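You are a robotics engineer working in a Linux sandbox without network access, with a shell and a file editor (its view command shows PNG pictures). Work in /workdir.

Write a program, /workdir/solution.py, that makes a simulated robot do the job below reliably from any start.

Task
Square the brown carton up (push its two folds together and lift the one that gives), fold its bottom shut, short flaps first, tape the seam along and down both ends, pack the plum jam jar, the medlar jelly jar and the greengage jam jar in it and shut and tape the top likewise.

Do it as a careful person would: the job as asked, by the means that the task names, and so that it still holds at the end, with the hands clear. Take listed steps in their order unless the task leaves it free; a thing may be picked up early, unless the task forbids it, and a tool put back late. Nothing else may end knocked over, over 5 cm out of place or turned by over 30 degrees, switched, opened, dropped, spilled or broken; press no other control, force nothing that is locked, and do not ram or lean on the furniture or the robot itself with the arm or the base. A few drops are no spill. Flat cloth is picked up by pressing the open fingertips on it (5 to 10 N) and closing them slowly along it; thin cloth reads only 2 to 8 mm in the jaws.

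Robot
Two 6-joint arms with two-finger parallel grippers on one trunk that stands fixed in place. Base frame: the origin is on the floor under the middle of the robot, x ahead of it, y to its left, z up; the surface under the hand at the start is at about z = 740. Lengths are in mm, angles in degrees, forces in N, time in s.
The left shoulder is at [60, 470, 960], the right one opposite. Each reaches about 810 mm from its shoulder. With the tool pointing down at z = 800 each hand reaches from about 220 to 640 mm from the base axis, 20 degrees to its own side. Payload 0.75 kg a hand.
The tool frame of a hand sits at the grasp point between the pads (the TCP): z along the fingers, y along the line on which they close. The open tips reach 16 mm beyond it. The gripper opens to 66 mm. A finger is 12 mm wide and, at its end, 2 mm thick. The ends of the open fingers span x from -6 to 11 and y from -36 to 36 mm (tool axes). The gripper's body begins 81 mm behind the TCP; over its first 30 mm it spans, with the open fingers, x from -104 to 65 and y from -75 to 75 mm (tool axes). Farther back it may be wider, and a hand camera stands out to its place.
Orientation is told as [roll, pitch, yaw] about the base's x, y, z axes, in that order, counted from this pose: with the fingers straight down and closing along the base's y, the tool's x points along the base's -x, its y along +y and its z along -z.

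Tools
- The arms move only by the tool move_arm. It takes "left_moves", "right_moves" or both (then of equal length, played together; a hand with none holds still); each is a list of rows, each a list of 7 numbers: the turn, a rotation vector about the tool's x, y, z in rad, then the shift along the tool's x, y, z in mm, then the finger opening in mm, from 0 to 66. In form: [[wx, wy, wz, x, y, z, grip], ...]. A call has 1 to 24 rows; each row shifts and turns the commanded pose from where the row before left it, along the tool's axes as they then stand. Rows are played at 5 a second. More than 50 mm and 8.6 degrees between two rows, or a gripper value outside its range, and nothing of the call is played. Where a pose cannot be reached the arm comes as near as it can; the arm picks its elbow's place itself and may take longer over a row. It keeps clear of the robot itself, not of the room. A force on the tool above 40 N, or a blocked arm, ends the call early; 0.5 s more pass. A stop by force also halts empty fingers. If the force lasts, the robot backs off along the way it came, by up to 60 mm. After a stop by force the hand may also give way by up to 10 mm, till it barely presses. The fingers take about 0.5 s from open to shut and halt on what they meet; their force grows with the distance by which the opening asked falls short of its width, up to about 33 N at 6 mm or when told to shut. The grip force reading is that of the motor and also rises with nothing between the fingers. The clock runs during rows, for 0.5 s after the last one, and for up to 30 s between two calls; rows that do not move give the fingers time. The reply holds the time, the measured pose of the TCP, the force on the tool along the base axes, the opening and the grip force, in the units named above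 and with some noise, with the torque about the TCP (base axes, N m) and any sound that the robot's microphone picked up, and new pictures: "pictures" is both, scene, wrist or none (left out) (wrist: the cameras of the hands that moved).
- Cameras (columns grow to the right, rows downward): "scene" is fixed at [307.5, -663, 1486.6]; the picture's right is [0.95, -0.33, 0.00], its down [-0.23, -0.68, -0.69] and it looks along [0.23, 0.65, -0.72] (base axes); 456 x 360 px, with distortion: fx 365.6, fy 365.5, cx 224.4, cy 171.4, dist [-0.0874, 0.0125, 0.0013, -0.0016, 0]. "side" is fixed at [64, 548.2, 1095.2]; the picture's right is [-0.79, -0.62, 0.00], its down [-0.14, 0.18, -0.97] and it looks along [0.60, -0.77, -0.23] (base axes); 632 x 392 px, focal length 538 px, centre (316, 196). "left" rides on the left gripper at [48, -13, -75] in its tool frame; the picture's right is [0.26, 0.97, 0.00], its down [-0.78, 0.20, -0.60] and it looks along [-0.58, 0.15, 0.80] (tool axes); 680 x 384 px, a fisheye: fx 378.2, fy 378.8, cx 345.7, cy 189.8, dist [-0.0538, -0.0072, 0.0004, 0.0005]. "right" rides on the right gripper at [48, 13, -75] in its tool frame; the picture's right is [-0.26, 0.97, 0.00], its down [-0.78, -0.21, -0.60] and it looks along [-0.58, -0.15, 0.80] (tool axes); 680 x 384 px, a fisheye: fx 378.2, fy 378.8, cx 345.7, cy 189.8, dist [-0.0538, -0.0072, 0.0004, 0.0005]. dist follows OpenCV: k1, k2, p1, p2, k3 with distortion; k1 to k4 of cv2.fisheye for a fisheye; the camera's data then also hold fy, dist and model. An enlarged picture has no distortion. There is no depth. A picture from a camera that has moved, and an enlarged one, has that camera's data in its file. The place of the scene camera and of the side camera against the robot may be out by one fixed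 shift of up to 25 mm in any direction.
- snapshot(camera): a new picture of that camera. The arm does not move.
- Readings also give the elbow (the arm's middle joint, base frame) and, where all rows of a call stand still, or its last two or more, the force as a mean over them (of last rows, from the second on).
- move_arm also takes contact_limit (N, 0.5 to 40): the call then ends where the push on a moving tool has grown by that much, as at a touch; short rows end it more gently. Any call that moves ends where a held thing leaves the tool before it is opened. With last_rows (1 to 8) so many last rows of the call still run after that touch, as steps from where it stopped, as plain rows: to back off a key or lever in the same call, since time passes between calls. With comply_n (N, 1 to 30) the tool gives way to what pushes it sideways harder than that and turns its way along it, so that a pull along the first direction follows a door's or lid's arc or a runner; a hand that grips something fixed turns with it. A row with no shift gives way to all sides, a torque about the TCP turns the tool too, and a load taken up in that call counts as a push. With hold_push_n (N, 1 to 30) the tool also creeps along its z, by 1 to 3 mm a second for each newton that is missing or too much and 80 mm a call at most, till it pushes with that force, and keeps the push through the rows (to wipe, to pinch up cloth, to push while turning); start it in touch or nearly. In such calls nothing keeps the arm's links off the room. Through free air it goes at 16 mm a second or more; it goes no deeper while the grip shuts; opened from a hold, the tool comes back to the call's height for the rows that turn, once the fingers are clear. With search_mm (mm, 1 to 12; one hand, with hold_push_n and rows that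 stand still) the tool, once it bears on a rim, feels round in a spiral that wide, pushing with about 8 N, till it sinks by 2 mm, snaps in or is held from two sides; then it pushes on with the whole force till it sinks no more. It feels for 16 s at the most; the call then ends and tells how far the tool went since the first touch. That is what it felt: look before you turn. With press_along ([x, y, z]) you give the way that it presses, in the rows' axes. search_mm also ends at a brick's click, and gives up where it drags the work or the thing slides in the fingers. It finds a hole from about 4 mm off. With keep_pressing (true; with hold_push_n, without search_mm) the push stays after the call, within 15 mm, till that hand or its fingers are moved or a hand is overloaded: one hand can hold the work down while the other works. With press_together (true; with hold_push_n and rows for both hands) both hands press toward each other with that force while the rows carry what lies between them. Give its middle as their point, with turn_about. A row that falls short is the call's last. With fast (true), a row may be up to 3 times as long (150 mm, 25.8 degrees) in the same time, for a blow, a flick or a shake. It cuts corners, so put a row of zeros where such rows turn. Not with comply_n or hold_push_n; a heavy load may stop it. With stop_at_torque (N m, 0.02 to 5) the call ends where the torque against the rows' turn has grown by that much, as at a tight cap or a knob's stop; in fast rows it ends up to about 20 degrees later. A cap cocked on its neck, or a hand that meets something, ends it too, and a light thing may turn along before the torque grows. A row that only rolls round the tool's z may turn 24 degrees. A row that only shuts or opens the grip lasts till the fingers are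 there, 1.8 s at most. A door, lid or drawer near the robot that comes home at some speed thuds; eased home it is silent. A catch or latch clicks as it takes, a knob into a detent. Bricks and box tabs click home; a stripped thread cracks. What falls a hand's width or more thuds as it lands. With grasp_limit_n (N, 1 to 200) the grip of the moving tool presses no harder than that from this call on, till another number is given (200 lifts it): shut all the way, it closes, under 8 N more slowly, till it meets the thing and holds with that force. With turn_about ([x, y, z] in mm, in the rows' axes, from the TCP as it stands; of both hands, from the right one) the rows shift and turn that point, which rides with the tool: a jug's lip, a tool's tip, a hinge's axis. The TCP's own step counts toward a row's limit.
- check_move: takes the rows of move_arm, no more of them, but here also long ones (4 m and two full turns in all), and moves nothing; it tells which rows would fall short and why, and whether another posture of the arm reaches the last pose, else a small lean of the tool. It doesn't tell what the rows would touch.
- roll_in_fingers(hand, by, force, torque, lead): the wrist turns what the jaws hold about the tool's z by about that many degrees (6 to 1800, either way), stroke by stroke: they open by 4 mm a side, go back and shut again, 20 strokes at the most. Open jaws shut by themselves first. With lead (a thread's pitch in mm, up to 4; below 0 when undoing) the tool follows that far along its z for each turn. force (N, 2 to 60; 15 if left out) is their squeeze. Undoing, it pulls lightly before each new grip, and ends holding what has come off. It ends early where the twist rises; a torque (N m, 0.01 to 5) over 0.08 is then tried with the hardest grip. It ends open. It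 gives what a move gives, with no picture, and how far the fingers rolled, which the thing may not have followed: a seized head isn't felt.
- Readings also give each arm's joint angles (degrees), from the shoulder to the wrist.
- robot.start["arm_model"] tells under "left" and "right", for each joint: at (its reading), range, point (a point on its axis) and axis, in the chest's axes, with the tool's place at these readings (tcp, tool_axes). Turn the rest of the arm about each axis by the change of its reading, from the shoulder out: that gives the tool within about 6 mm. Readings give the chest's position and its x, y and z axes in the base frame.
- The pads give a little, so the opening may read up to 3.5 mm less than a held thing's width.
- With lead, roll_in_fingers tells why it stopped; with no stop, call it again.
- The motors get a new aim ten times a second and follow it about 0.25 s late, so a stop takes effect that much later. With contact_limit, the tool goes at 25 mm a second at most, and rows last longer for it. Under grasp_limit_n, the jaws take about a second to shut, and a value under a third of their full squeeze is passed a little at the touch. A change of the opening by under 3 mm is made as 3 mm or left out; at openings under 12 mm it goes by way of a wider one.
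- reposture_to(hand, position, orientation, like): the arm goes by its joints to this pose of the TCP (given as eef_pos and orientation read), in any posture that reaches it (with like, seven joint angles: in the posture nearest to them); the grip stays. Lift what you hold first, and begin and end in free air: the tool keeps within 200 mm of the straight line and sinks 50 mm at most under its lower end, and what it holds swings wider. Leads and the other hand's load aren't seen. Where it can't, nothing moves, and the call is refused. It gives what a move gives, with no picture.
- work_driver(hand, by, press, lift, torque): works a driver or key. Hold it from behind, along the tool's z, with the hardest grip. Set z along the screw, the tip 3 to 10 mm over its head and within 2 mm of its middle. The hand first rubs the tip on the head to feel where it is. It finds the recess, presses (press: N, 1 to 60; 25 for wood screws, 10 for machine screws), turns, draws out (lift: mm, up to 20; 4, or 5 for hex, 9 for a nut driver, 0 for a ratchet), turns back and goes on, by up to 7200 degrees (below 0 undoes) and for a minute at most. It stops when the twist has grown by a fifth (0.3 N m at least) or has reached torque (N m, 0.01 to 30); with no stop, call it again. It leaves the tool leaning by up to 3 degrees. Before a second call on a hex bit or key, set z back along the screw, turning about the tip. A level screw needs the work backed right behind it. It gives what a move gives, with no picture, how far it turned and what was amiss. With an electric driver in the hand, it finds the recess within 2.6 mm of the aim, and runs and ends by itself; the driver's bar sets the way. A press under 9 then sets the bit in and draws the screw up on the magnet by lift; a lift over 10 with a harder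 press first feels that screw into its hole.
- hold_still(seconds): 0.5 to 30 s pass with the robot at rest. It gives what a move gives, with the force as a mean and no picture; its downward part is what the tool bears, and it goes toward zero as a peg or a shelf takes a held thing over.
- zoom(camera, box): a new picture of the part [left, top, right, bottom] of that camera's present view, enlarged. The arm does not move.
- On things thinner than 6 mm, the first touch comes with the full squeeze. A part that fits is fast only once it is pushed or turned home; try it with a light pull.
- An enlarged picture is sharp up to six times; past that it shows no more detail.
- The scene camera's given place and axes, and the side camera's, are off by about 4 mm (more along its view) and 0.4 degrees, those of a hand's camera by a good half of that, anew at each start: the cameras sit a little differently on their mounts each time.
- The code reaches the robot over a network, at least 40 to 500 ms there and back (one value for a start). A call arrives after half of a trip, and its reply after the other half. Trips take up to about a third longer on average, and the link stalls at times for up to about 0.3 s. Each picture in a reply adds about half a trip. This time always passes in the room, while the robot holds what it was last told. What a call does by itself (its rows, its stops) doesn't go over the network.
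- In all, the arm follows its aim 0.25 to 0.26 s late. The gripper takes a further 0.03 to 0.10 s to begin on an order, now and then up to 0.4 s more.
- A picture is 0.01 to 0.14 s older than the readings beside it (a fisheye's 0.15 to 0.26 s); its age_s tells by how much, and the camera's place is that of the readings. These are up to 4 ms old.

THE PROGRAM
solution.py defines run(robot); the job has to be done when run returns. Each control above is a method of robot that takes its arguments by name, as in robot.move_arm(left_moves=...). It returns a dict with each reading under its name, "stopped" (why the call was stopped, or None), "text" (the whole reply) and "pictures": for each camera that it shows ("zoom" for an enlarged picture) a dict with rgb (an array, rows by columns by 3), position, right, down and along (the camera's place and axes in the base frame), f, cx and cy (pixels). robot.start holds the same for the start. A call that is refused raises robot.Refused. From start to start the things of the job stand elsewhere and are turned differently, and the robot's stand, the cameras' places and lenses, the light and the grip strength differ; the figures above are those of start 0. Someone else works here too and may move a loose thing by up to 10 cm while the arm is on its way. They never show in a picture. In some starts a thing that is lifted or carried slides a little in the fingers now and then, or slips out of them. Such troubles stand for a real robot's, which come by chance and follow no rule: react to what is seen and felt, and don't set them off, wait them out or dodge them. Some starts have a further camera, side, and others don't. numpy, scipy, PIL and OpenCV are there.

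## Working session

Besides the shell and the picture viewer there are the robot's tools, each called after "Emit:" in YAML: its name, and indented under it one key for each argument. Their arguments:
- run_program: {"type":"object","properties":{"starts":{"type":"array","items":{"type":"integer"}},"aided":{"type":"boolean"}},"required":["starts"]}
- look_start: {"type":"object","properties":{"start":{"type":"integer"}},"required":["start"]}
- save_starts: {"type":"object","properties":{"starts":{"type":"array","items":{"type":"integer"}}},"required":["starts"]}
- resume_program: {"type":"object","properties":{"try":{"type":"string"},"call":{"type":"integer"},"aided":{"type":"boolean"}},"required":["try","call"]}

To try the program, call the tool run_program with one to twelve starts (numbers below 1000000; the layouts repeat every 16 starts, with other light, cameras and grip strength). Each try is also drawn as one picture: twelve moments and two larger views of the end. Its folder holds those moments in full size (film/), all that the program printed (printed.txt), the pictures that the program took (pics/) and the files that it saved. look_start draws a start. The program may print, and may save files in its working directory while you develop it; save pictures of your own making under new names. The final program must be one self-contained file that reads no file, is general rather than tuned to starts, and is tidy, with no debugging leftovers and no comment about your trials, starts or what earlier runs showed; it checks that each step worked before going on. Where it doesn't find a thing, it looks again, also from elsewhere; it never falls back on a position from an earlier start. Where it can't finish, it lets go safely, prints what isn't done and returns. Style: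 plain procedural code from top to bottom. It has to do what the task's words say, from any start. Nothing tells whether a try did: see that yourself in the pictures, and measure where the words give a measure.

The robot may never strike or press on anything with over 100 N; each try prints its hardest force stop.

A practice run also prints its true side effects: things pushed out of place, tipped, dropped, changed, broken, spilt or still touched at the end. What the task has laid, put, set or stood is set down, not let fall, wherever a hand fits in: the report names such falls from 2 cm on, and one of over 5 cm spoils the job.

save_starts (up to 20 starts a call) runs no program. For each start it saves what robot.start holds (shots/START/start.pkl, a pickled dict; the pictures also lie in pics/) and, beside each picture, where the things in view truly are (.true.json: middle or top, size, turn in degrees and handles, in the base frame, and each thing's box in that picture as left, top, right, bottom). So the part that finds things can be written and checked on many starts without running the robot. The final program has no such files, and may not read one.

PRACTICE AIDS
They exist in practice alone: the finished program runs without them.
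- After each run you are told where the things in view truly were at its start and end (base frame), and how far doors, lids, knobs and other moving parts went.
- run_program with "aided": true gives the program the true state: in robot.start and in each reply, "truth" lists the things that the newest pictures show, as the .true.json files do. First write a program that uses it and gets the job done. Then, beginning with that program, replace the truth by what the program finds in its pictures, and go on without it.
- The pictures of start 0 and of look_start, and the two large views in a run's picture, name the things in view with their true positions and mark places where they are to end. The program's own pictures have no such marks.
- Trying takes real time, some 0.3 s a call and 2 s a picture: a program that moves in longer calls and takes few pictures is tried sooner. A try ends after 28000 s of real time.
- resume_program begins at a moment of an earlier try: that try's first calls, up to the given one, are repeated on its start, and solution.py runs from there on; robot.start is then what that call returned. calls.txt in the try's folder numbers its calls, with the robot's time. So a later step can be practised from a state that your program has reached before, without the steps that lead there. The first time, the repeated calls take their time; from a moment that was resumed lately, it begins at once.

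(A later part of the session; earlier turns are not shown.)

```bash
cd /workdir; cat src/a_base.py src/b_motion.py
```

```text
"""Sets up the brown carton, tapes its bottom, packs the three jars and tapes its top.

Lengths are in mm and angles in degrees. A pose is (p, R): the point midway between the
fingertips and the tool's axes as columns, both in the room as the calibrated arms see it.
"""
from types import SimpleNamespace

import cv2
import numpy as np
from scipy.optimize import least_squares
from scipy.spatial import ConvexHull
from scipy.spatial.transform import Rotation

X, Y, Z, STILL = np.eye(4, 3)
HANDS = ("left", "right")
OTHER = {"left": "right", "right": "left"}
SIDE = {"left": 1, "right": -1}
TABLE = 740.0

# What the program knows as it goes: the robot, its last reply, the calibration, the things.
S = SimpleNamespace()


class Trouble(Exception):
    """A step did not work."""


# ---------------------------------------------------------------- geometry

CROSS = np.cross(np.eye(3), np.eye(3)[:, None]).reshape(3, 9)


def vec(*values):
    return np.array(values, float)


def norm(v):
    return np.sqrt(np.square(v).sum(-1))


def unit(v):
    return v / norm(v)[..., None]


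def level(v):
    return v * vec(1, 1, 0)


def sin(a):
    return np.sin(np.radians(a))


def cos(a):
    return np.cos(np.radians(a))


def azimuth(v):
    return np.degrees(np.arctan2(v[1], v[0]))


def wrap(a, period=360):
    return (a + period / 2) % period - period / 2


def turn(w):
    """The rotation matrices of rotation vectors in degrees."""
    angle = norm(w)[..., None, None] + 1e-12
    K = (w @ CROSS).reshape(w.shape[:-1] + (3, 3)) / angle
    return np.eye(3) + sin(angle) * K + (1 - cos(angle)) * K @ K


def turn_of(R):
    return Rotation.from_matrix(R).as_rotvec(degrees=True)


def heading(a):
    return vec(cos(a), sin(a), 0)


def tool_axes(z, x):
    """The tool's axes with the fingers along z and the camera as nearly toward x as can be."""
    z = unit(z)
    x = unit(x - z * (x @ z))
    return np.column_stack([x, np.cross(z, x), z])


def leaning(toward, tilt, camera):
    """The tool's axes, leaning by tilt from upright so that the hand lies toward a level direction."""
    return tool_axes(-toward * sin(tilt) - Z * cos(tilt), camera)


def moved(pose, shift):
    return pose[0] + shift, pose[1]


def between(a, b, share):
    return a[0] + (b[0] - a[0]) * share, turn(turn_of(b[1] @ a[1].T) * share) @ a[1]


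def block_distance(points, block):
    """Signed distances of points from a block, given as (middle, axes, half sizes)."""
    middle, axes, half = block
    d = np.abs((points - middle) @ axes) - half
    return norm(np.maximum(d, 0)) + np.minimum(d.max(-1), 0)


# ---------------------------------------------------------------- the arms' model

SHOULDER = {"left": vec(60, 470, 960), "right": vec(60, -470, 960)}
UPPER_ARM, FOREARM, WRIST_TO_TCP, TCP_TO_TIP = vec(60, 0, 300), 300.0, 199.8, vec(2.5, 0, 16)
JOINT_LOW, JOINT_HIGH = vec(-175, -104, 20, -175, -105, -175), vec(175, 70, 178, 175, 126, 175)
TOOL_DOWN = np.diag([-1., 1., -1.])
DECK = (vec(-110, 0, 803), np.eye(3), vec(300, 700, 30))

# Balls (x, y, z from the tips in tool axes, radius) that fill a finger and the rest of the hand.
FINGER_BALLS = np.array([(3, 1, -3, 3), (-3, 1, -3, 3), (0, 4, -14, 7), (8, 8, -30, 8), (-8, 8, -30, 8),
                         (15, 12, -48, 10), (-15, 12, -48, 10), (16, 15, -70, 13), (-16, 15, -70, 13)], float)
HAND_BALLS = np.array([(-2, y, -106, 23) for y in (-55, -20, 20, 55)] + [
    (-89, -8, -133, 27), (-89, 8, -133, 27), (-47, 0, -128, 20), (-2, 0, -146, 36), (-2, 0, -186, 34),
    (-2, 0, -216, 36), (52, 13, -94, 14), (33, 13, -98, 9)], float)


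def links(hand, q):
    """TCP, tool axes, elbow and wrist of an ideal arm at joint angles q, or at each row of them."""
    q1, q2, q3, q4, q5, q6 = np.moveaxis(q, -1, 0)[..., None]
    s = -SIDE[hand]
    R = turn(Z * s * q1)
    elbow = SHOULDER[hand] + R @ turn(Y * q2) @ UPPER_ARM
    R = R @ turn(Y * (q2 + q3 - 90))
    wrist = elbow + R[..., 0] * FOREARM
    R = R @ turn(X * s * q4) @ turn(Y * q5) @ turn(X * s * q6) @ turn(Y * 90)
    return wrist + R[..., 2] * WRIST_TO_TCP, R, elbow, wrist


def ideal_joints(hand, tcp, R, flip):
    """Joint angles of an ideal arm for a pose, and the mm by which it is too short. flip: sign of joint 5."""
    s = -SIDE[hand]
    w = tcp - R[:, 2] * WRIST_TO_TCP - SHOULDER[hand]
    a, b = norm(UPPER_ARM), FOREARM
    d = np.clip(norm(w), 30, a + b - 1)
    crank = np.degrees(np.arctan2(UPPER_ARM[0], UPPER_ARM[2]))
    q2 = np.degrees(np.arctan2(norm(w[:2]), w[2]) - np.arccos((a * a + d * d - b * b) / (2 * a * d))) - crank
    q3 = 180 - np.degrees(np.arccos((a * a + b * b - d * d) / (2 * a * b))) + crank
    M = (turn(Z * azimuth(w)) @ turn(Y * (q2 + q3 - 90))).T @ R @ turn(Y * -90)
    q5 = flip * np.degrees(np.arccos(np.clip(M[0, 0], -1, 1)))
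    q4, q6 = azimuth(flip * vec(-M[2, 0], M[1, 0])), azimuth(flip * vec(M[0, 2], M[0, 1]))
    return vec(s * azimuth(w), q2, q3, s * q4, q5, s * q6), norm(w) - d


def true_pose(hand, q, errors=None):
    """Where the fingertips are at joint readings q.

    An arm's errors are three rows: joint offsets, the shift and turn of its base, those of its camera.
    """
    errors = S.errors[hand] if errors is None else errors
    tcp, R = links(hand, q + errors[0])[:2]
    W = turn(errors[1, 3:])
    return SHOULDER[hand] + (tcp + R @ TCP_TO_TIP - SHOULDER[hand]) @ W.T + errors[1, :3], W @ R


def joints_for(hand, pose, flip):
    """Joint readings that put the fingertips at a pose, and the room left to the nearest limit."""
    errors = S.errors[hand]
    W = turn(errors[1, 3:]).T
    tcp = SHOULDER[hand] + W @ (pose[0] - pose[1] @ TCP_TO_TIP - errors[1, :3] - SHOULDER[hand])
    q, short = ideal_joints(hand, tcp, W @ pose[1], flip)
    q = q - errors[0]
    return q, min((q - JOINT_LOW).min(), (JOINT_HIGH - q).min(), flip * q[4] - 3) - abs(short)


def flip_of(q):
    return 1 if q[4] >= 0 else -1


def carried(balls, pose):
    """Balls given in tool axes, in the room."""
    centres = balls[:, :3] @ np.swapaxes(pose[1], -1, -2) + pose[0][..., None, :]
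    return np.concatenate([centres, np.broadcast_to(balls[:, 3:], centres.shape[:-1] + (1,))], -1)


def hand_balls(hand, opening):
    finger = FINGER_BALLS + vec(0, opening / 2, 0, 0)
    return np.vstack([finger, finger * vec(1, -1, 1, 1), HAND_BALLS * vec(1, -SIDE[hand], 1, 1)])


def arm_balls(hand, q, opening):
    """Balls that fill the fingers, the hand, the arm and what it carries."""
    _, _, elbow, wrist = links(hand, q + S.errors[hand][0])
    arm = [wrist + (elbow - wrist) * t for t in np.linspace(.12, 1, 7)]
    arm = np.stack(arm + [elbow + (SHOULDER[hand] - elbow) * t for t in (.15, .3, .45)], -2)
    pose = true_pose(hand, q)
    return np.concatenate([carried(hand_balls(hand, opening), pose), np.insert(arm, 3, 34, -1),
                           carried(S.load[hand], pose)], -2)


def ball_gap(a, b):
    return (norm(a[..., None, :3] - b[..., None, :, :3]) - a[..., None, 3] - b[..., None, :, 3]).min((-1, -2))


def block_gap(balls, blocks):
    return np.min([(block_distance(balls[..., :3], b) - balls[..., 3]).min(-1) for b in blocks], 0)


# ---------------------------------------------------------------- readings

def read_pose(reply, hand):
    """The TCP's pose as the motors tell it."""
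    R = Rotation.from_euler("xyz", reply[hand + "_orientation"], degrees=True).as_matrix() @ TOOL_DOWN
    return np.array(reply[hand + "_eef_pos"], float), R


def read_joints(reply, hand):
    coarse = np.delete(np.array(reply[hand + "_joint angles"], float), 2)
    fine = ideal_joints(hand, *read_pose(reply, hand), flip_of(coarse))[0]
    return np.r_[np.clip(fine[:3], coarse[:3] - .05, coarse[:3] + .05), coarse[3:]]


def take(reply):
    S.reply = reply
    S.joints = {hand: read_joints(reply, hand) for hand in HANDS}
    return reply


def where(hand):
    return true_pose(hand, S.joints[hand])


def aimed(hand):
    return true_pose(hand, S.aim[hand])


def lag(hand):
    """How far the fingertips are from where they are told to be."""
    return where(hand)[0] - aimed(hand)[0]


def width(hand):
    return S.reply[hand + "_gripper_width"]


def wait(seconds):
    take(S.robot.hold_still(seconds=seconds))


# ---------------------------------------------------------------- moving

JOINT_FRICTION, JOINT_STIFFNESS = vec(.1, .55, .45, .28, .22, .17), vec(1.25, 4.6, 4, 1.2, 1.2, .2)
NOTHING, NOWHERE = np.zeros((0, 4)), np.zeros((1, 4))
HELD_WIDTHS = {"carton": (1.4, 5), "tape gun": (17, 28), "jar": (42, 54)}


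def strain(hand, q, force, point):
    """How far the joints must be ordered on to exert a force at a point given in tool axes."""
    p, R = true_pose(hand, q + np.eye(7, 6) * .1)
    places = p + R @ point
    return (places[:6] - places[6]) @ force / np.radians(.1) / 1000 / JOINT_STIFFNESS


def command_for(hand, q):
    """The order that brings the joints to q in spite of their friction, their sag and what they bear."""
    S.lead[hand] = np.clip(S.lead[hand] + (q - S.aim[hand]) / .2, -1, 1)
    S.aim[hand] = q
    sag = vec(0, .7 * sin(q[1] + 11) + .9 * sin(q[1] + q[2]) - .35, .45 * sin(q[1] + q[2]), 0, 0, 0)
    if S.weight[hand]:
        sag -= strain(hand, q, Z * S.weight[hand], S.load[hand][:, :3].mean(0))
    return q + S.lead[hand] * JOINT_FRICTION + S.trim[hand] - sag + strain(hand, q, S.push[hand], S.point[hand])


def start_afresh(hand):
    """Takes the place where the arm stands as its aim."""
    S.aim[hand], S.command[hand] = S.joints[hand], links(hand, S.joints[hand])[:2]
    S.lead[hand], S.trim[hand], S.push[hand], S.unsure[hand] = np.zeros(6), np.zeros(6), STILL, True


def reposture(hand, q):
    tcp, R = links(hand, q)[:2]
    angles = Rotation.from_matrix(R @ TOOL_DOWN).as_euler("xyz", degrees=True)
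    take(S.robot.reposture_to(hand=hand, position=tcp.tolist(), orientation=angles.tolist(), like=np.insert(q, 2, 0).tolist()))
    S.aim[hand], S.command[hand], S.unsure[hand] = q, (tcp, R), False


def play(track, **options):
    """Plays a track: for each row, by hand, joint angles, an opening and a push. Tells whether it ran to its end."""
    rows = {hand: [] for hand in track[0]}
    for step in track:
        old = dict(S.command)
        for hand, (q, S.opening[hand], S.push[hand]) in step.items():
            S.command[hand] = links(hand, command_for(hand, q))[:2]
        parts = int(max(max(norm(S.command[h][0] - old[h][0]) / 49, norm(turn_of(S.command[h][1] @ old[h][1].T)) / 8.4)
                        for h in step)) + 1
        for hand in step:
            poses = [between(old[hand], S.command[hand], k / parts) for k in range(parts + 1)]
            rows[hand] += [[*np.radians(turn_of(a[1].T @ b[1])).tolist(), *((b[0] - a[0]) @ a[1]).tolist(), float(S.opening[hand])]
                           for a, b in zip(poses, poses[1:])]
    count = len(next(iter(rows.values())))
    for part in np.array_split(np.arange(count), (count + 23) // 24):
        reply = take(S.robot.move_arm(**{h + "_moves": [r[i] for i in part] for h, r in rows.items()}, **options))
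        stopped = reply["stopped"] or "out of reach" in reply["text"]
        if stopped:
            note("STOP", reply["stopped"] or [t for t in reply["text"].split("\n") if "out of reach" in t])  #D
            for hand in HANDS if reply["stopped"] else rows:
                start_afresh(hand)
        for hand in rows:
            if S.weight[hand] and (width(hand) < HELD_WIDTHS[S.held[hand]][0] / 2 or "left the tool" in str(stopped)):
                S.weight[hand] = 0
                raise Trouble("the %s has slipped out of the fingers" % S.held[hand])
        if stopped:
            return False
    return True


def goal(hand, pose=None, opening=None, push=None):
    """A waypoint: a hand's pose, opening and the force that it exerts. What is left out stays."""
    return {hand: (pose, opening, push)}


def glide(*waypoints, speed=20, spin=5, **options):
    """Moves the fingertips along straight lines. speed and spin are the most mm and degrees of a row."""
    hands = [h for h in HANDS if any(h in w for w in waypoints)]
    now, track = {h: (aimed(h), S.opening[h], S.push[h]) for h in hands}, []
    for waypoint in waypoints:
        then = {h: [old if new is None else new for old, new in zip(now[h], waypoint.get(h, now[h]))] for h in hands}
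        count = int(max(max(norm(then[h][0][0] - now[h][0][0]) / speed, norm(then[h][2] - now[h][2]) / 2.5,
                            norm(turn_of(then[h][0][1] @ now[h][0][1].T)) / spin) for h in hands) + .99)
        for share in np.linspace(0, 1, max(count, 1) + 1)[1:]:
            found = {h: joints_for(h, between(now[h][0], then[h][0], share), flip_of(S.aim[h])) for h in hands}
            last = {h: track[-1][h][0] if track else S.aim[h] for h in hands}
            if any(room < 0 or np.abs(q - last[h]).max() > 90 for h, (q, room) in found.items()):
                note("REACH", found)  #D
                raise Trouble("a move is out of the arm's reach")
            track.append({h: (found[h][0], then[h][1], now[h][2] + (then[h][2] - now[h][2]) * share) for h in hands})
        now = then
    return play(track, **options)


def go(hand, *poses, **options):
    return glide(*[goal(hand, pose) for pose in poses], **options)


def shift(hand, by, **options):
    return go(hand, moved(aimed(hand), by), **options)


def grip(hand, opening, **options):
    return glide(*[goal(hand, opening=opening)] * 2, **options)


def take_hold(hand, thing):
    grip(hand, 0)
    note("hold", thing, width(hand), lag(hand))  #D
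    if not HELD_WIDTHS[thing][0] < width(hand) < HELD_WIDTHS[thing][1]:
        raise Trouble("the fingers have missed the %s" % thing)
    S.held[hand] = thing


def let_go(hand, opening):
    S.held[hand], S.load[hand], S.weight[hand], S.point[hand] = None, NOTHING, 0, STILL
    grip(hand, opening)


def touch_down(*hands):
    """Lowers the fingertips till they bear on something. Returns the heights at which they do."""
    for _ in range(9):
        sinking = [h for h in hands if lag(h)[2] + S.reply[h + "_ft_force"][2] < 16]
        if sinking:
            glide({h: (moved(aimed(h), -Z * 2.5), None, None) for h in sinking})
    note("touch", *[(where(h)[0][2], lag(h)[2], S.reply[h + "_ft_force"][2]) for h in hands])  #D
    return {h: where(h)[0][2] for h in hands}


def correct(hand, most, gain=.9, way=None):
    """Trims a hand's orders by what it falls short of its aim, but not the way it pushes. Returns that, in mm."""
    p, R = where(hand)
    way = S.push[hand] / (norm(S.push[hand]) + 1e-9) if way is None else way
    off = lag(hand) + (R - aimed(hand)[1]) @ S.point[hand]
    short = S.aim[hand] - joints_for(hand, (p - way * (off @ way), R), flip_of(S.aim[hand]))[0]
    off = norm(off - way * (off @ way))
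    if off > 1.5:
        S.trim[hand] = np.clip(S.trim[hand] + short * gain, -most, most)
        S.lead[hand] = np.clip(S.lead[hand] + short / .1, -1, 1)
    return off


def settle(*hands, most=2):
    """Trims the orders, by at most so many degrees, till the hands stand where they are aimed."""
    for _ in range(3):
        off = [goal(h) for h in hands if correct(h, most) > 1.5]
        if not off:
            return
        glide(*[dict(item for waypoint in off for item in waypoint.items())] * 2)


def slacken(*hands):
    for hand in hands:
        S.trim[hand] = np.zeros(6)


def force_through(*waypoints, **options):
    """Moves along waypoints against a load, trimming the orders at each."""
    for waypoint in waypoints:
        if not glide(waypoint, **options):
            raise Trouble("a hand is blocked")
        for hand in waypoint:
            correct(hand, vec(7, 3, 3, 4, 6, 4), .7)


# ---------------------------------------------------------------- finding a way

FIXED = [DECK, (vec(0, 0, TABLE - 50), np.eye(3), vec(2000, 2000, 50)), (vec(-220, 0, 1200), np.eye(3), vec(80, 150, 400))] + [
    (p - Z * 60, np.eye(3), vec(60, 80, 80)) for p in SHOULDER.values()]
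PACE = vec(6, 5, 6, 9, 8, 12)
REST = vec(10, -25, 85, 0, 95, 10)


def obstacles(*but):
    return FIXED + [block for name, blocks in S.things.items() if name not in but for block in blocks]


def clearance(hand, q, opening, blocks, other=None):
    """The gap between an arm at q and the blocks or the other arm."""
    balls = arm_balls(hand, q, opening)
    other = arm_balls(OTHER[hand], S.aim[OTHER[hand]], S.opening[OTHER[hand]]) if other is None else other
    return np.minimum(block_gap(balls, blocks), ball_gap(balls, other) - 12)


def joint_line(a, b, pace=PACE):
    return np.linspace(a, b, int(np.abs((b - a) / pace).max()) + 2)[1:]


def find_way(hand, end, opening):
    """Corners of a free path of the joints, found by growing two random trees toward each other."""
    blocks, start = obstacles(), S.aim[hand]
    ends = np.array([start, end])
    snug = np.minimum(clearance(hand, ends, opening, blocks), 22) - 2

    def free(a, b):
        q = joint_line(a, b, PACE / 4)
        away = np.abs((q[:, None] - ends) / PACE).max(-1)
        return (clearance(hand, q, opening, blocks) > np.minimum((snug + 4 * away).min(1), 20)).all()

    trees, random = [[[start]], [[end]]], np.random.default_rng(1)
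    way = [start, end] if free(start, end) else None
    for attempt in range(1500):
        if way:
            break
        mine, theirs = trees[attempt % 2], trees[1 - attempt % 2]
        middle = start + (end - start) * random.random()
        target = middle + (REST - middle) * random.random() * vec(1, 1, 1, .3, .3, .3) + random.normal(size=6) * PACE * 3
        branch = min(mine, key=lambda b: norm((b[-1] - target) / PACE))
        new = joint_line(branch[-1], np.clip(target, JOINT_LOW + 4, JOINT_HIGH - 4), PACE * random.uniform(1, 6))[0]
        if abs(new[4]) > 12 and free(branch[-1], new):
            mine.append(branch + [new])
            other = min(theirs, key=lambda b: norm((b[-1] - new) / PACE))
            if free(new, other[-1]):
                way = (mine[-1] + other[::-1])[::1 if attempt % 2 == 0 else -1]
    if not way:
        raise Trouble("no free way for the %s arm" % hand)
    corners = [0]
    while corners[-1] < len(way) - 1:
        here = corners[-1]
        corners.append(next(k for k in range(len(way) - 1, here, -1) if k == here + 1 or free(way[here], way[k])))
    return [way[k] for k in corners]


def travel(hand, q, opening=None, pace=1.0):
    """Takes an arm through free air to joint angles q."""
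    opening = S.opening[hand] if opening is None else opening
    for _ in range(2):
        if S.unsure[hand]:
            reposture(hand, S.joints[hand])
        S.trim[hand] = np.zeros(6)
        corners = find_way(hand, q, max(opening, S.opening[hand]))
        steps = np.vstack([joint_line(a, b, PACE * pace) for a, b in zip(corners, corners[1:])])
        steps = steps[np.abs(steps[:, 4]) > min(6, abs(q[4]) - .1)]
        flips = np.flatnonzero(np.diff(np.sign(np.r_[S.aim[hand][4], steps[:, 4]])))
        for k, part in enumerate(np.split(steps, flips)):
            if k:
                reposture(hand, part[0])
            if len(part) and not play([{hand: (step, opening, STILL)} for step in part]):
                break
        else:
            return
    raise Trouble("the %s arm was stopped on its way" % hand)


def rest(*hands):
    for hand in hands:
        travel(hand, REST)


def posture(hand, ways, opening=66, but=(), other=None, least=-1e9, spare=1):
    """Of several ways, each a list of poses, the one that the arm follows with most room.

    Returns its number and the joint angles at its first pose. least is the gap that it has to keep,
    spare the degrees to the joints' limits.
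    """
    best, blocks = (-1e9, None, None), [b for b in obstacles(*but) if b is not FIXED[1]]
    for number, poses in enumerate(ways):
        for flip in (1, -1):
            q, room = map(np.array, zip(*[joints_for(hand, pose, flip) for pose in poses]))
            if room.min() < spare or np.abs(np.diff(q, axis=0)).max(initial=0) > 100:
                continue
            gap = clearance(hand, q, opening, blocks, other).min()
            score = min(room.min(), 15) + 2 * min(gap, 12) - .01 * np.abs(q[0] - S.aim[hand]).sum()
            if gap > least and score > best[0]:
                best = score, number, q[0]
    if best[1] is None:
        raise Trouble("the %s arm cannot reach" % hand)
    best[0] > 25 or note("posture", hand, *best)  #D
    return best[1:]


def first_that_works(plan, choices):
    for choice in choices:
        try:
            return choice, plan(choice)
        except Trouble:
            pass
    raise Trouble("the arm has no room or reach for a step")
```

```bash
cd /workdir; cat src/c_vision.py
```

```text
# ---------------------------------------------------------------- the carton's model

LENGTH, WIDTH, CARD, FLAP = 200.0, 140.0, 3.5, 70.0
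WALLS = ("front", "back", "left", "right")


def carton(middle, axes, square=90.0, flaps=None):
    """A carton: its middle, its axes (along the seam, toward the top, from front to back), the angle
    between its walls and the angles of the folded flaps, by (wall, end), with end +1 for the top."""
    return SimpleNamespace(middle=middle, axes=axes, square=square, flaps=dict(flaps or {}))


def wall_frame(box, wall):
    """A wall's middle, its lengthwise direction, its outward normal, its half length and half height."""
    along, up, back = box.axes.T
    across = along * cos(box.square) + back * sin(box.square)
    if wall in ("front", "back"):
        s = 1 if wall == "back" else -1
        return box.middle + s * (across * WIDTH + back * CARD) / 2, along, s * back, LENGTH / 2, 48.0
    s = 1 if wall == "right" else -1
    out = s * np.cross(up, across)
    return box.middle + (s * along * LENGTH + out * CARD) / 2, across, out, WIDTH / 2, 44.5


def hinge(box, wall, end):
    """The middle of a flap's crease, the direction of the unfolded flap and the wall's outward normal."""
    middle, _, out, _, height = wall_frame(box, wall)
    return middle + end * height * box.axes[:, 1], end * box.axes[:, 1], out


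def on_flap(crease, angle, radius, above=0.0):
    """A point at a radius from the crease and some way over the outer face of a flap folded by angle."""
    pivot, up, out = crease
    return pivot + radius * (up * cos(angle) - out * sin(angle)) + (above + CARD / 2) * (out * cos(angle) + up * sin(angle))


def panels(box):
    """The walls and flaps as blocks."""
    blocks = []
    for wall in WALLS:
        middle, along, out, half, height = wall_frame(box, wall)
        blocks.append((middle, np.column_stack([along, box.axes[:, 1], out]), vec(half, height, CARD / 2)))
        for end in (1, -1):
            pivot, up, _ = hinge(box, wall, end)
            angle = box.flaps.get((wall, end), 0)
            way = up * cos(angle) - out * sin(angle)
            blocks.append((pivot + way * FLAP / 2, np.column_stack([along, way, np.cross(along, way)]),
                           vec(half - 3.8, FLAP / 2, CARD / 2)))
    return blocks


def brown_part(box):
    """The panels as they look: their cut edges are dark."""
    return [(middle, axes, half - vec(0, 0, .9)) for middle, axes, half in panels(box)]


def flat_carton(x, y, yaw, square=2.0):
    """A carton that lies on its front wall."""
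    return carton(vec(x, y, TABLE + CARD + WIDTH / 2 * sin(square)), turn(Z * yaw), square)


def standing(box):
    return abs(box.axes[2, 1]) > .7


def upper_end(box):
    return 1 if box.axes[2, 1] > 0 else -1


# ---------------------------------------------------------------- the other things' models

SPOKES = unit(np.array([(x, y, z) for x in (-1, 0, 1) for y in (-1, 0, 1) for z in (-1, 0, 1) if x or y or z], float))


def drum(middle, radius, half_height):
    """Points that span an upright cylinder."""
    return np.array([middle + heading(a) * radius + Z * z for a in range(0, 360, 12) for z in (half_height, -half_height)])


def bar(middle, half, rounding):
    """Points that span a block with rounded edges."""
    return np.array([middle + (half - rounding) * corner + spoke * rounding for corner in np.sign(SPOKES[SPOKES.all(1)])
                     for spoke in SPOKES if (spoke * corner >= 0).all()])


# The tape gun's frame has its origin in the roller, x from the handle to the nose and z along the roller, up as it lies.
GUN_PARTS = [(bar(vec(-226.5, 31.9, .5), vec(63.7, 10.5, 15.8), 4.2), "red"), (drum(vec(-104.4, 57.1, 0), 53.8, 24.2), "brown")]
GUN_HUB = (drum(vec(-104.4, 57.1, 24), 36.6, .5), "red")
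GUN_MIDDLE = vec(-138.5, 50.5, 0)

JARS = {"plum jam jar": "purple", "medlar jelly jar": "orange", "greengage jam jar": "green"}
JAR_RADIUS, JAR_HEIGHT = 25.5, 64.0
LID_CHECK = cv2.getStructuringElement(cv2.MORPH_ELLIPSE, (13, 13))  # Fills the white checks on the lids.
JAR_PARTS = [(np.vstack([drum(Z * 25, JAR_RADIUS, 24), drum(Z * 58, 24.5, 6)]), "other")]

# The leaflet leans back from its origin, the middle of its lower edge, along its x.
LEAFLET_SLOPE, LEAFLET_WIDTH, LEAFLET_LENGTH = vec(.45, 0, .893), 420.0, 297.0


def solids(pose, parts):
    return [(*pose, points, tone) for points, tone in parts]


# ---------------------------------------------------------------- cameras

def project(camera, points):
    c = (points - camera.position) @ camera.axes
    k = camera.dist
    if camera.fisheye:
        r = norm(c[..., :2]) + 1e-9
        t = np.minimum(np.arctan2(r, c[..., 2]), 1.6)
        x, y = np.moveaxis(c[..., :2], -1, 0) * t * (1 + t**2 * (k[0] + t**2 * (k[1] + t**2 * (k[2] + t**2 * k[3])))) / r
    else:
        x, y = np.clip(np.moveaxis(c[..., :2], -1, 0) / np.maximum(c[..., 2], 1), -1.5, 1.5)
        r2 = x * x + y * y
        s = 1 + r2 * (k[0] + r2 * (k[1] + r2 * k[4]))
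        x, y = x * s + 2 * k[2] * x * y + k[3] * (r2 + 2 * x * x), y * s + k[2] * (r2 + 2 * y * y) + 2 * k[3] * x * y
    return np.stack([x, y], -1) * camera.focal + camera.centre


def nudged(camera, d):
    return SimpleNamespace(**{**vars(camera), "position": camera.position + d[:3], "axes": turn(d[3:6]) @ camera.axes})


def placed(view, errors=None):
    """A hand camera's view, put where the arm's errors say that it was."""
    errors = S.errors[view.hand] if errors is None else errors
    p, R = true_pose(view.hand, view.joints[view.hand], errors)
    return SimpleNamespace(**{**vars(view), "position": p + R @ (view.mount[0] + errors[2, :3]),
                              "axes": R @ turn(errors[2, 3:]) @ view.mount[1], "errors": errors})


def ramp(v, low, high):
    return np.clip((v - low) / (high - low), 0, 1)


def make_view(name, picture, reply):
    """A picture with its camera, its colour measures and the part that the robot itself does not hide."""
    view = SimpleNamespace(
        hand=name if name in HANDS else None, rgb=picture["rgb"], position=np.array(picture["position"]),
        axes=np.column_stack([picture[k] for k in ("right", "down", "along")]),
        focal=vec(picture["f"], picture.get("fy", picture["f"])), centre=vec(picture["cx"], picture["cy"]),
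        dist=picture.get("dist", np.zeros(5)), fisheye=picture.get("model") == "fisheye",
        joints={h: read_joints(reply, h) for h in HANDS})
    if view.hand:
        tcp, R = read_pose(reply, name)
        view.mount = (R.T @ (view.position - tcp) - TCP_TO_TIP, R.T @ view.axes)
        view = placed(view)
    smooth = cv2.GaussianBlur(view.rgb.astype(np.float32), (0, 0), .8) + 4
    red, yellow = np.log(smooth[..., 0] / smooth[..., 1]), np.log(smooth[..., 1] / smooth[..., 2])
    view.light = np.log(smooth.mean(2) + 10)
    bluish = (red + yellow < -.03) & (red < -.02) & (yellow < .12) & (smooth[..., 2] > 85)
    table = np.median(np.vstack([np.stack([red, yellow, view.light], -1)[bluish], (-.1, -.04, 5.3)]), 0)
    view.warmth = red + yellow
    glow = view.warmth - (255 - smooth[..., 0]) * .003  # The cameras wash bright colours out.
    red, yellow = red - table[0], yellow - table[1]
    warm, other = ramp(red, 0, .1) * ramp(yellow - .55 * red, 0, .12), ramp(np.hypot(red, .8 * yellow), .07, .18)
    view.tones = {"brown": warm * ramp(red + yellow, .27, .47), "orange": warm * ramp(glow, .5, .72),
                  "red": ramp(red - yellow, .2, .8) * ramp(yellow, -.3, -.1), "other": other,
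                  "white": ramp(red + yellow + view.light - table[2], .05, .3) * ramp(-red - yellow, -.4, -.28),
                  "green": ramp(-red, .02, .15) * ramp(yellow, .18, .34), "purple": ramp(red, .12, .28) * ramp(-yellow, .05, .2)}
    for tone in (*JARS.values(), "other"):
        view.tones[tone] = cv2.morphologyEx(view.tones[tone], cv2.MORPH_CLOSE, LID_CHECK)
    hidden = np.zeros(red.shape, np.uint8)
    for hand in HANDS:
        balls = arm_balls(hand, view.joints[hand], reply[hand + "_gripper_width"])
        n = len(FINGER_BALLS)
        groups = [balls[:n], balls[n:2 * n]] + ([] if hand == name else list(balls[2 * n:, None]))
        for group in groups:
            points = (group[:, None, :3] + SPOKES * (group[:, None, 3:] + (3 if hand == name else 14))).reshape(-1, 3)
            points = points[unit(points - view.position) @ view.axes[:, 2] > .1]
            if len(points):
                cv2.fillConvexPoly(hidden, cv2.convexHull(project(view, points).astype(np.int32)), 1)
    view.clear = 1 - hidden.astype(np.float32)
    return view


def sample(image, uv):
    uv = np.atleast_3d(uv.astype(np.float32)) if uv.ndim == 3 else uv[None].astype(np.float32)
    return cv2.remap(image, uv[..., 0], uv[..., 1], cv2.INTER_LINEAR).squeeze()


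# ---------------------------------------------------------------- searching the table

def ring(middle, radius, count=10):
    return np.array([middle + heading(360 * k / count) * radius for k in range(count)])


def row(start, end, count=6):
    return np.linspace(start, end, count)


def rectangle(a, b):
    return np.vstack([row(vec(-a, s * b, 0), vec(a, s * b, 0), 9) for s in (1, -1)] + [
        row(vec(s * a, -b, 0), vec(s * a, b, 0), 7) for s in (1, -1)])


# What a thing looks like from above: a tone, a height, whether it shows or not, and points in the thing's frame.
GUN_MARKS = [("red", 780, 1, row(vec(-35, -19, 0), vec(-140, -19, 0))), ("red", 794, 1, ring(vec(34, 7, 0), 24)),
             ("red", 780, -1, np.vstack([row(vec(-45, v, 0), vec(-140, v, 0)) for v in (-54, 16)])),
             ("orange", 794, 1, ring(vec(34, 7, 0), 45))]
LEAFLET_MARKS = [("white", 740, -1, row(vec(-12, -200, 0), vec(-12, 200, 0), 20)),
                 ("white", 750, 1, row(vec(5, -200, 0), vec(5, 200, 0), 20)),
                 ("white", 770, 1, np.array([(15, v, 0) for v in (-203, 203)])),
                 ("white", 770, -1, np.array([(15, v, 0) for v in (-222, 222)]))]


def jar_marks(name, floor=0):
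    lid = TABLE + floor + JAR_HEIGHT
    return [(JARS[name], lid, sign, ring(STILL, radius, 14)) for sign, radius in ((1, 9), (1, 19), (-1, 33))] + [
        ("other", TABLE, 1, ring(STILL, 18)), ("brown", TABLE, -1, ring(STILL, 50))]


def lying_jar_marks(name):
    lid = [(JARS[name], TABLE + 46, 1, row(vec(u, -12, 0), vec(u, 12, 0))) for u in (24, 27)]
    return lid + [("other", TABLE + JAR_RADIUS, sign, rectangle(33 - 10 * sign, 26 - 9 * sign)) for sign in (1, -1)]


def carton_marks(box):
    """The marks of a carton that lies or stands as the given one does."""
    axes = turn(Z * azimuth(box.axes[:, 0]))
    reach = np.array([np.abs((middle - box.middle) @ axes) + np.abs(axes.T @ own) @ half for middle, own, half in panels(box)])
    half, top = reach.max(0)[:2], box.middle[2] + reach[::3, 2].max()
    return [("brown", z, sign, rectangle(*half - 15 * sign)) for z in (TABLE + 8, top - 3) for sign in (1, -1)]


def shows(views, tone, points):
    """From 1 where the views show a tone at the points to -1 where they do not; 0 where none sees them."""
    total, weight = 0, .15
    for view in views:
        uv = project(view, points)
        seen = sample(view.clear, uv) * (first_hit(view.position, points, [DECK], -12) > 1)
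        total, weight = total + seen * (2 * sample(view.tones[tone], uv) - 1), weight + seen
    return total / weight


def search(views, marks, middle, reach, yaws=(0,), step=4):
    """The place within reach of a point and the yaw at which a thing's marks fit best, and how well, up to 1."""
    margin, count = int(max(norm(mark[3]).max() for mark in marks) / step) + 2, int(reach / step)
    line = np.arange(-count - margin, count + margin + 1) * step
    grid = level(middle) + line[:, None, None] * X + line[:, None] * Y
    maps = {(tone, z): shows(views, tone, grid + Z * z).astype(np.float32) for tone, z, _, _ in marks}
    best, size = (-1, None, None), 2 * count + 1
    for yaw in yaws:
        score = 0
        for tone, z, sign, points in marks:
            cells = np.round(points @ turn(Z * yaw).T / step).astype(int) + margin
            score = score + sign * sum(maps[tone, z][i:i + size, j:j + size] for i, j, _ in cells) / len(cells) / len(marks)
        i, j = np.unravel_index(cv2.blur(score, (3, 3)).argmax(), score.shape)
        best = max(best, (score[i, j], grid[i + margin, j + margin], yaw), key=lambda b: b[0])
    return best[1], best[2], best[0]


# ---------------------------------------------------------------- fitting outlines

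def first_hit(eye, points, blocks, shrink=0.0):
    """The share of the way from the eye to each point at which a block is first met."""
    first = np.full(points.shape[:-1], np.inf)
    for middle, axes, half in blocks:
        start, way = (eye - middle) @ axes, (points - eye) @ axes + 1e-9
        a, b = (shrink - half - start) / way, (half - shrink - start) / way
        enter, leave = np.minimum(a, b).max(-1), np.maximum(a, b).min(-1)
        first = np.where((enter < leave) & (enter > 0), np.minimum(first, enter), first)
    return first


def block_points(blocks, index, local):
    middles, axes = (np.array([b[k] for b in blocks])[index] for k in (0, 1))
    return middles + np.einsum("nij,nj->ni", axes, local)


def outline(eye, blocks, spacing=9):
    """Points on the blocks' visible outlines: block, place and outward way in its axes, and whether
    only background lies beyond."""
    index, local, outward = [], [], []
    for i, (middle, axes, half) in enumerate(blocks):
        seen_from = (eye - middle) @ axes
        for k in np.flatnonzero(half > 5):
            u, v = (k + 1) % 3, (k + 2) % 3
            for su, sv in ((1, 1), (1, -1), (-1, 1), (-1, -1)):
                if (su * seen_from[u] > half[u]) == (sv * seen_from[v] > half[v]):
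                    continue
                n = int(2 * half[k] / spacing)
                p = np.zeros((n, 3))
                p[:, k], p[:, u], p[:, v] = ((np.arange(n) + .5) / n * 2 - 1) * half[k], su * half[u], sv * half[v]
                way = unit(np.cross(p - seen_from, np.eye(3)[k]))
                index += [i] * n
                local.append(p)
                outward.append(way * np.sign(way[:, u] * su + way[:, v] * sv)[:, None])
    index, local, outward = np.array(index), np.vstack(local), np.vstack(outward)
    points = block_points(blocks, index, local)
    distance = norm(points - eye)
    near, far = (block_points(blocks, index, local + d * outward) for d in (2.5, 6))
    beyond = first_hit(eye, near, blocks)
    keep = (first_hit(eye, points, blocks, .3) > 1 - 2 / distance) & (beyond > 1 + 8 / distance)
    keep &= first_hit(eye, points, [DECK], -12) > 1
    return index[keep], local[keep], outward[keep], (np.isinf(beyond) & np.isinf(first_hit(eye, far, blocks)))[keep]


def silhouette(eye, shapes, spacing=4):
    """The same for convex solids, each as if it stood alone."""
    rows = []
    for i, (origin, axes, points, _) in enumerate(shapes):
        hull = ConvexHull(np.vstack([(eye - origin) @ axes, points]))
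        for corners, plane in zip(hull.simplices, hull.equations):
            if 0 in corners:
                a, b = hull.points[corners[corners > 0]]
                n = int(norm(b - a) / spacing + .75)
                rows += [(i, a + (b - a) * (k + .5) / n, plane[:3], True) for k in range(n)]
    return map(np.array, zip(*rows))


def edge_evidence(view, model, x, scale):
    """Across each outline point, how much each place looks like that edge; and how the points move with x."""
    camera, blocks = model(x)
    plain = len(blocks[0]) == 3
    index, local, outward, rim = (outline if plain else silhouette)(camera.position, blocks)
    tones = np.array(["brown" if plain else b[3] for b in blocks])[index]

    def pixels(values, offset=0):
        camera, blocks = model(values)
        return project(camera, block_points(blocks, index, local + offset))

    uv = pixels(x)
    normal = unit(pixels(x, outward) - uv)
    slopes = np.stack([((pixels(x + .1 * e) - uv) * normal).sum(1) / .1 for e in np.eye(len(x))], 1)
    width = int(np.clip(scale / 2, 2, 8))
    reach = int(2.5 * scale + width + 1)
    across = np.arange(-reach, reach + 1.0)
    grid = uv[:, None] + across[:, None] * normal[:, None]

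    def profile(image):
        return sum(sample(image, grid + k * normal[:, None, ::-1] * [1, -1]) for k in (-3, 0, 3)) / 3

    def fall(image, w):
        return cv2.filter2D(profile(image), -1, np.r_[np.ones(w), 0, -np.ones(w)][None] / w)

    clear = cv2.erode((profile(view.clear) > .99).astype(np.uint8), np.ones((1, 2 * width + 1), np.uint8))
    inner = .4 * ramp(np.abs(fall(view.light, 2)), 0, .25) ** 2 * (scale < 8)
    outer = sum(ramp(fall(view.tones[tone], width), 0, 1) ** 2 * (tones == tone)[:, None] for tone in set(tones))
    evidence = (np.where(rim[:, None], outer, inner) if plain else outer + 5 * inner * (scale < 5)) * clear
    return evidence, across, slopes, rim & (clear[:, reach] > 0)


def fit_outline(views, model, spread, scales):
    """Finds the values x, around zero by spread, for which model(view, x) = (camera, blocks) fits the views.

    Returns x, its covariance and the share of the silhouette that was found.
    """
    x, prior = np.zeros(len(spread)), np.diag(1 / np.square(spread))
    for scale in scales:
        found = [edge_evidence(v, lambda values: model(v, values), x, scale) for v in views]
        evidence, slopes, rim = (np.concatenate([f[k] for f in found]) for k in (0, 2, 3))
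        across, step = found[0][1], np.zeros(len(x))
        for _ in range(4):
            likely = evidence * np.exp(-.5 * ((across - (slopes @ step)[:, None]) / scale) ** 2)
            weight = likely.max(1) / (likely.max(1) + .1) / (scale * scale + 1) / 4
            information = slopes.T * weight @ slopes + prior
            step = np.linalg.solve(information, slopes.T * weight @ (likely @ across / (likely.sum(1) + 1e-9)) - prior @ x)
        x = x + step
    return x, np.linalg.inv(information), (likely.max(1)[rim] > .15).sum() / max(rim.sum(), 25)


def fingertips(view):
    """Where the corners of the open fingertips should lie in a hand's view."""
    p, R = true_pose(view.hand, view.joints[view.hand], view.errors)
    return project(view, p + np.array([(6, 33.2, 0), (6, -33.2, 0)]) @ R.T)


def find_fingertips(views):
    """Where they do lie. The fingers stand still in the views of a hand, while the room moves."""
    light = np.sort([cv2.GaussianBlur(v.rgb.max(2).astype(np.float32), (0, 0), .7) for v in views], 0)[2:].mean(0)
    corners = []
    for slant, corner in zip((.35, -.35), fingertips(views[0])):
        left, top = (corner - 45).astype(int)
        window = light[top:top + 110, left:left + 90]
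        labels = cv2.connectedComponents((window < np.percentile(window, [10, 75]).mean()).astype(np.uint8))[1]
        rows, columns = np.nonzero(labels == np.bincount(labels[labels > 0]).argmax())
        height = rows + slant * columns
        highest = height < height.min() + 1.5
        corners.append((left + columns[highest].mean(), top + rows[highest].mean()))
    return np.array(corners)


def calibrate(views, place):
    """Finds the arms' errors and the flat carton's place (x, y, yaw) from hand views of it."""
    spread = np.array([[1, 1, 1, 3, 3, 3], [2.5, 2.5, 2.5, .3, .3, .3], [2.3, 2.3, 2.3, .3, .3, .3]])
    slack = np.diag(np.square([.7, .7, .7, .15, .15, .15]))
    own = {h: [v for v in views if v.hand == h] for h in HANDS}
    tips = {h: find_fingertips(own[h]) for h in HANDS}
    for doubt, scales in ((4, (32, 24, 16, 10, 6, 4, 2.5)), (1.5, (10, 6, 4, 2.5, 1.5)), (1, (4, 2.5, 1.5, 1.5))):
        blocks, start, sightings = brown_part(flat_carton(*place)), place, []
        for view in map(placed, views):
            d, covariance, share = fit_outline([view], lambda v, x: (nudged(v, x), blocks), doubt * vec(4, 4, 4, 1, 1, 1), scales)
            if share > .6:
                sightings.append((view, nudged(view, d), np.linalg.inv(np.linalg.cholesky(covariance + slack))))

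        def misfit(x):
            errors, W = dict(zip(HANDS, x[3:].reshape(2, 3, 6) * spread)), turn(Z * (x[2] - start[2]))
            rows = [x[3:]] + [(fingertips(placed(own[h][0], errors[h])) - tips[h]).ravel() / 1.5 for h in HANDS]
            for view, seen, whiten in sightings:
                camera = placed(view, errors[view.hand])
                position = W.T @ (camera.position - vec(*x[:2], 0)) + vec(*start[:2], 0)
                rows.append(whiten @ np.r_[position - seen.position, turn_of(W.T @ camera.axes @ seen.axes.T)])
            return np.concatenate(rows)

        best = least_squares(misfit, np.r_[place, np.ravel([S.errors[h] / spread for h in HANDS])], loss="soft_l1", f_scale=2, max_nfev=12)
        place, S.errors = best.x[:3], dict(zip(HANDS, best.x[3:].reshape(2, 3, 6) * spread))
    agree = [s[0].hand for s, r in zip(sightings, norm(best.fun[44:].reshape(-1, 6))) if r < 5]
    return place, min(agree.count(h) for h in HANDS)
```

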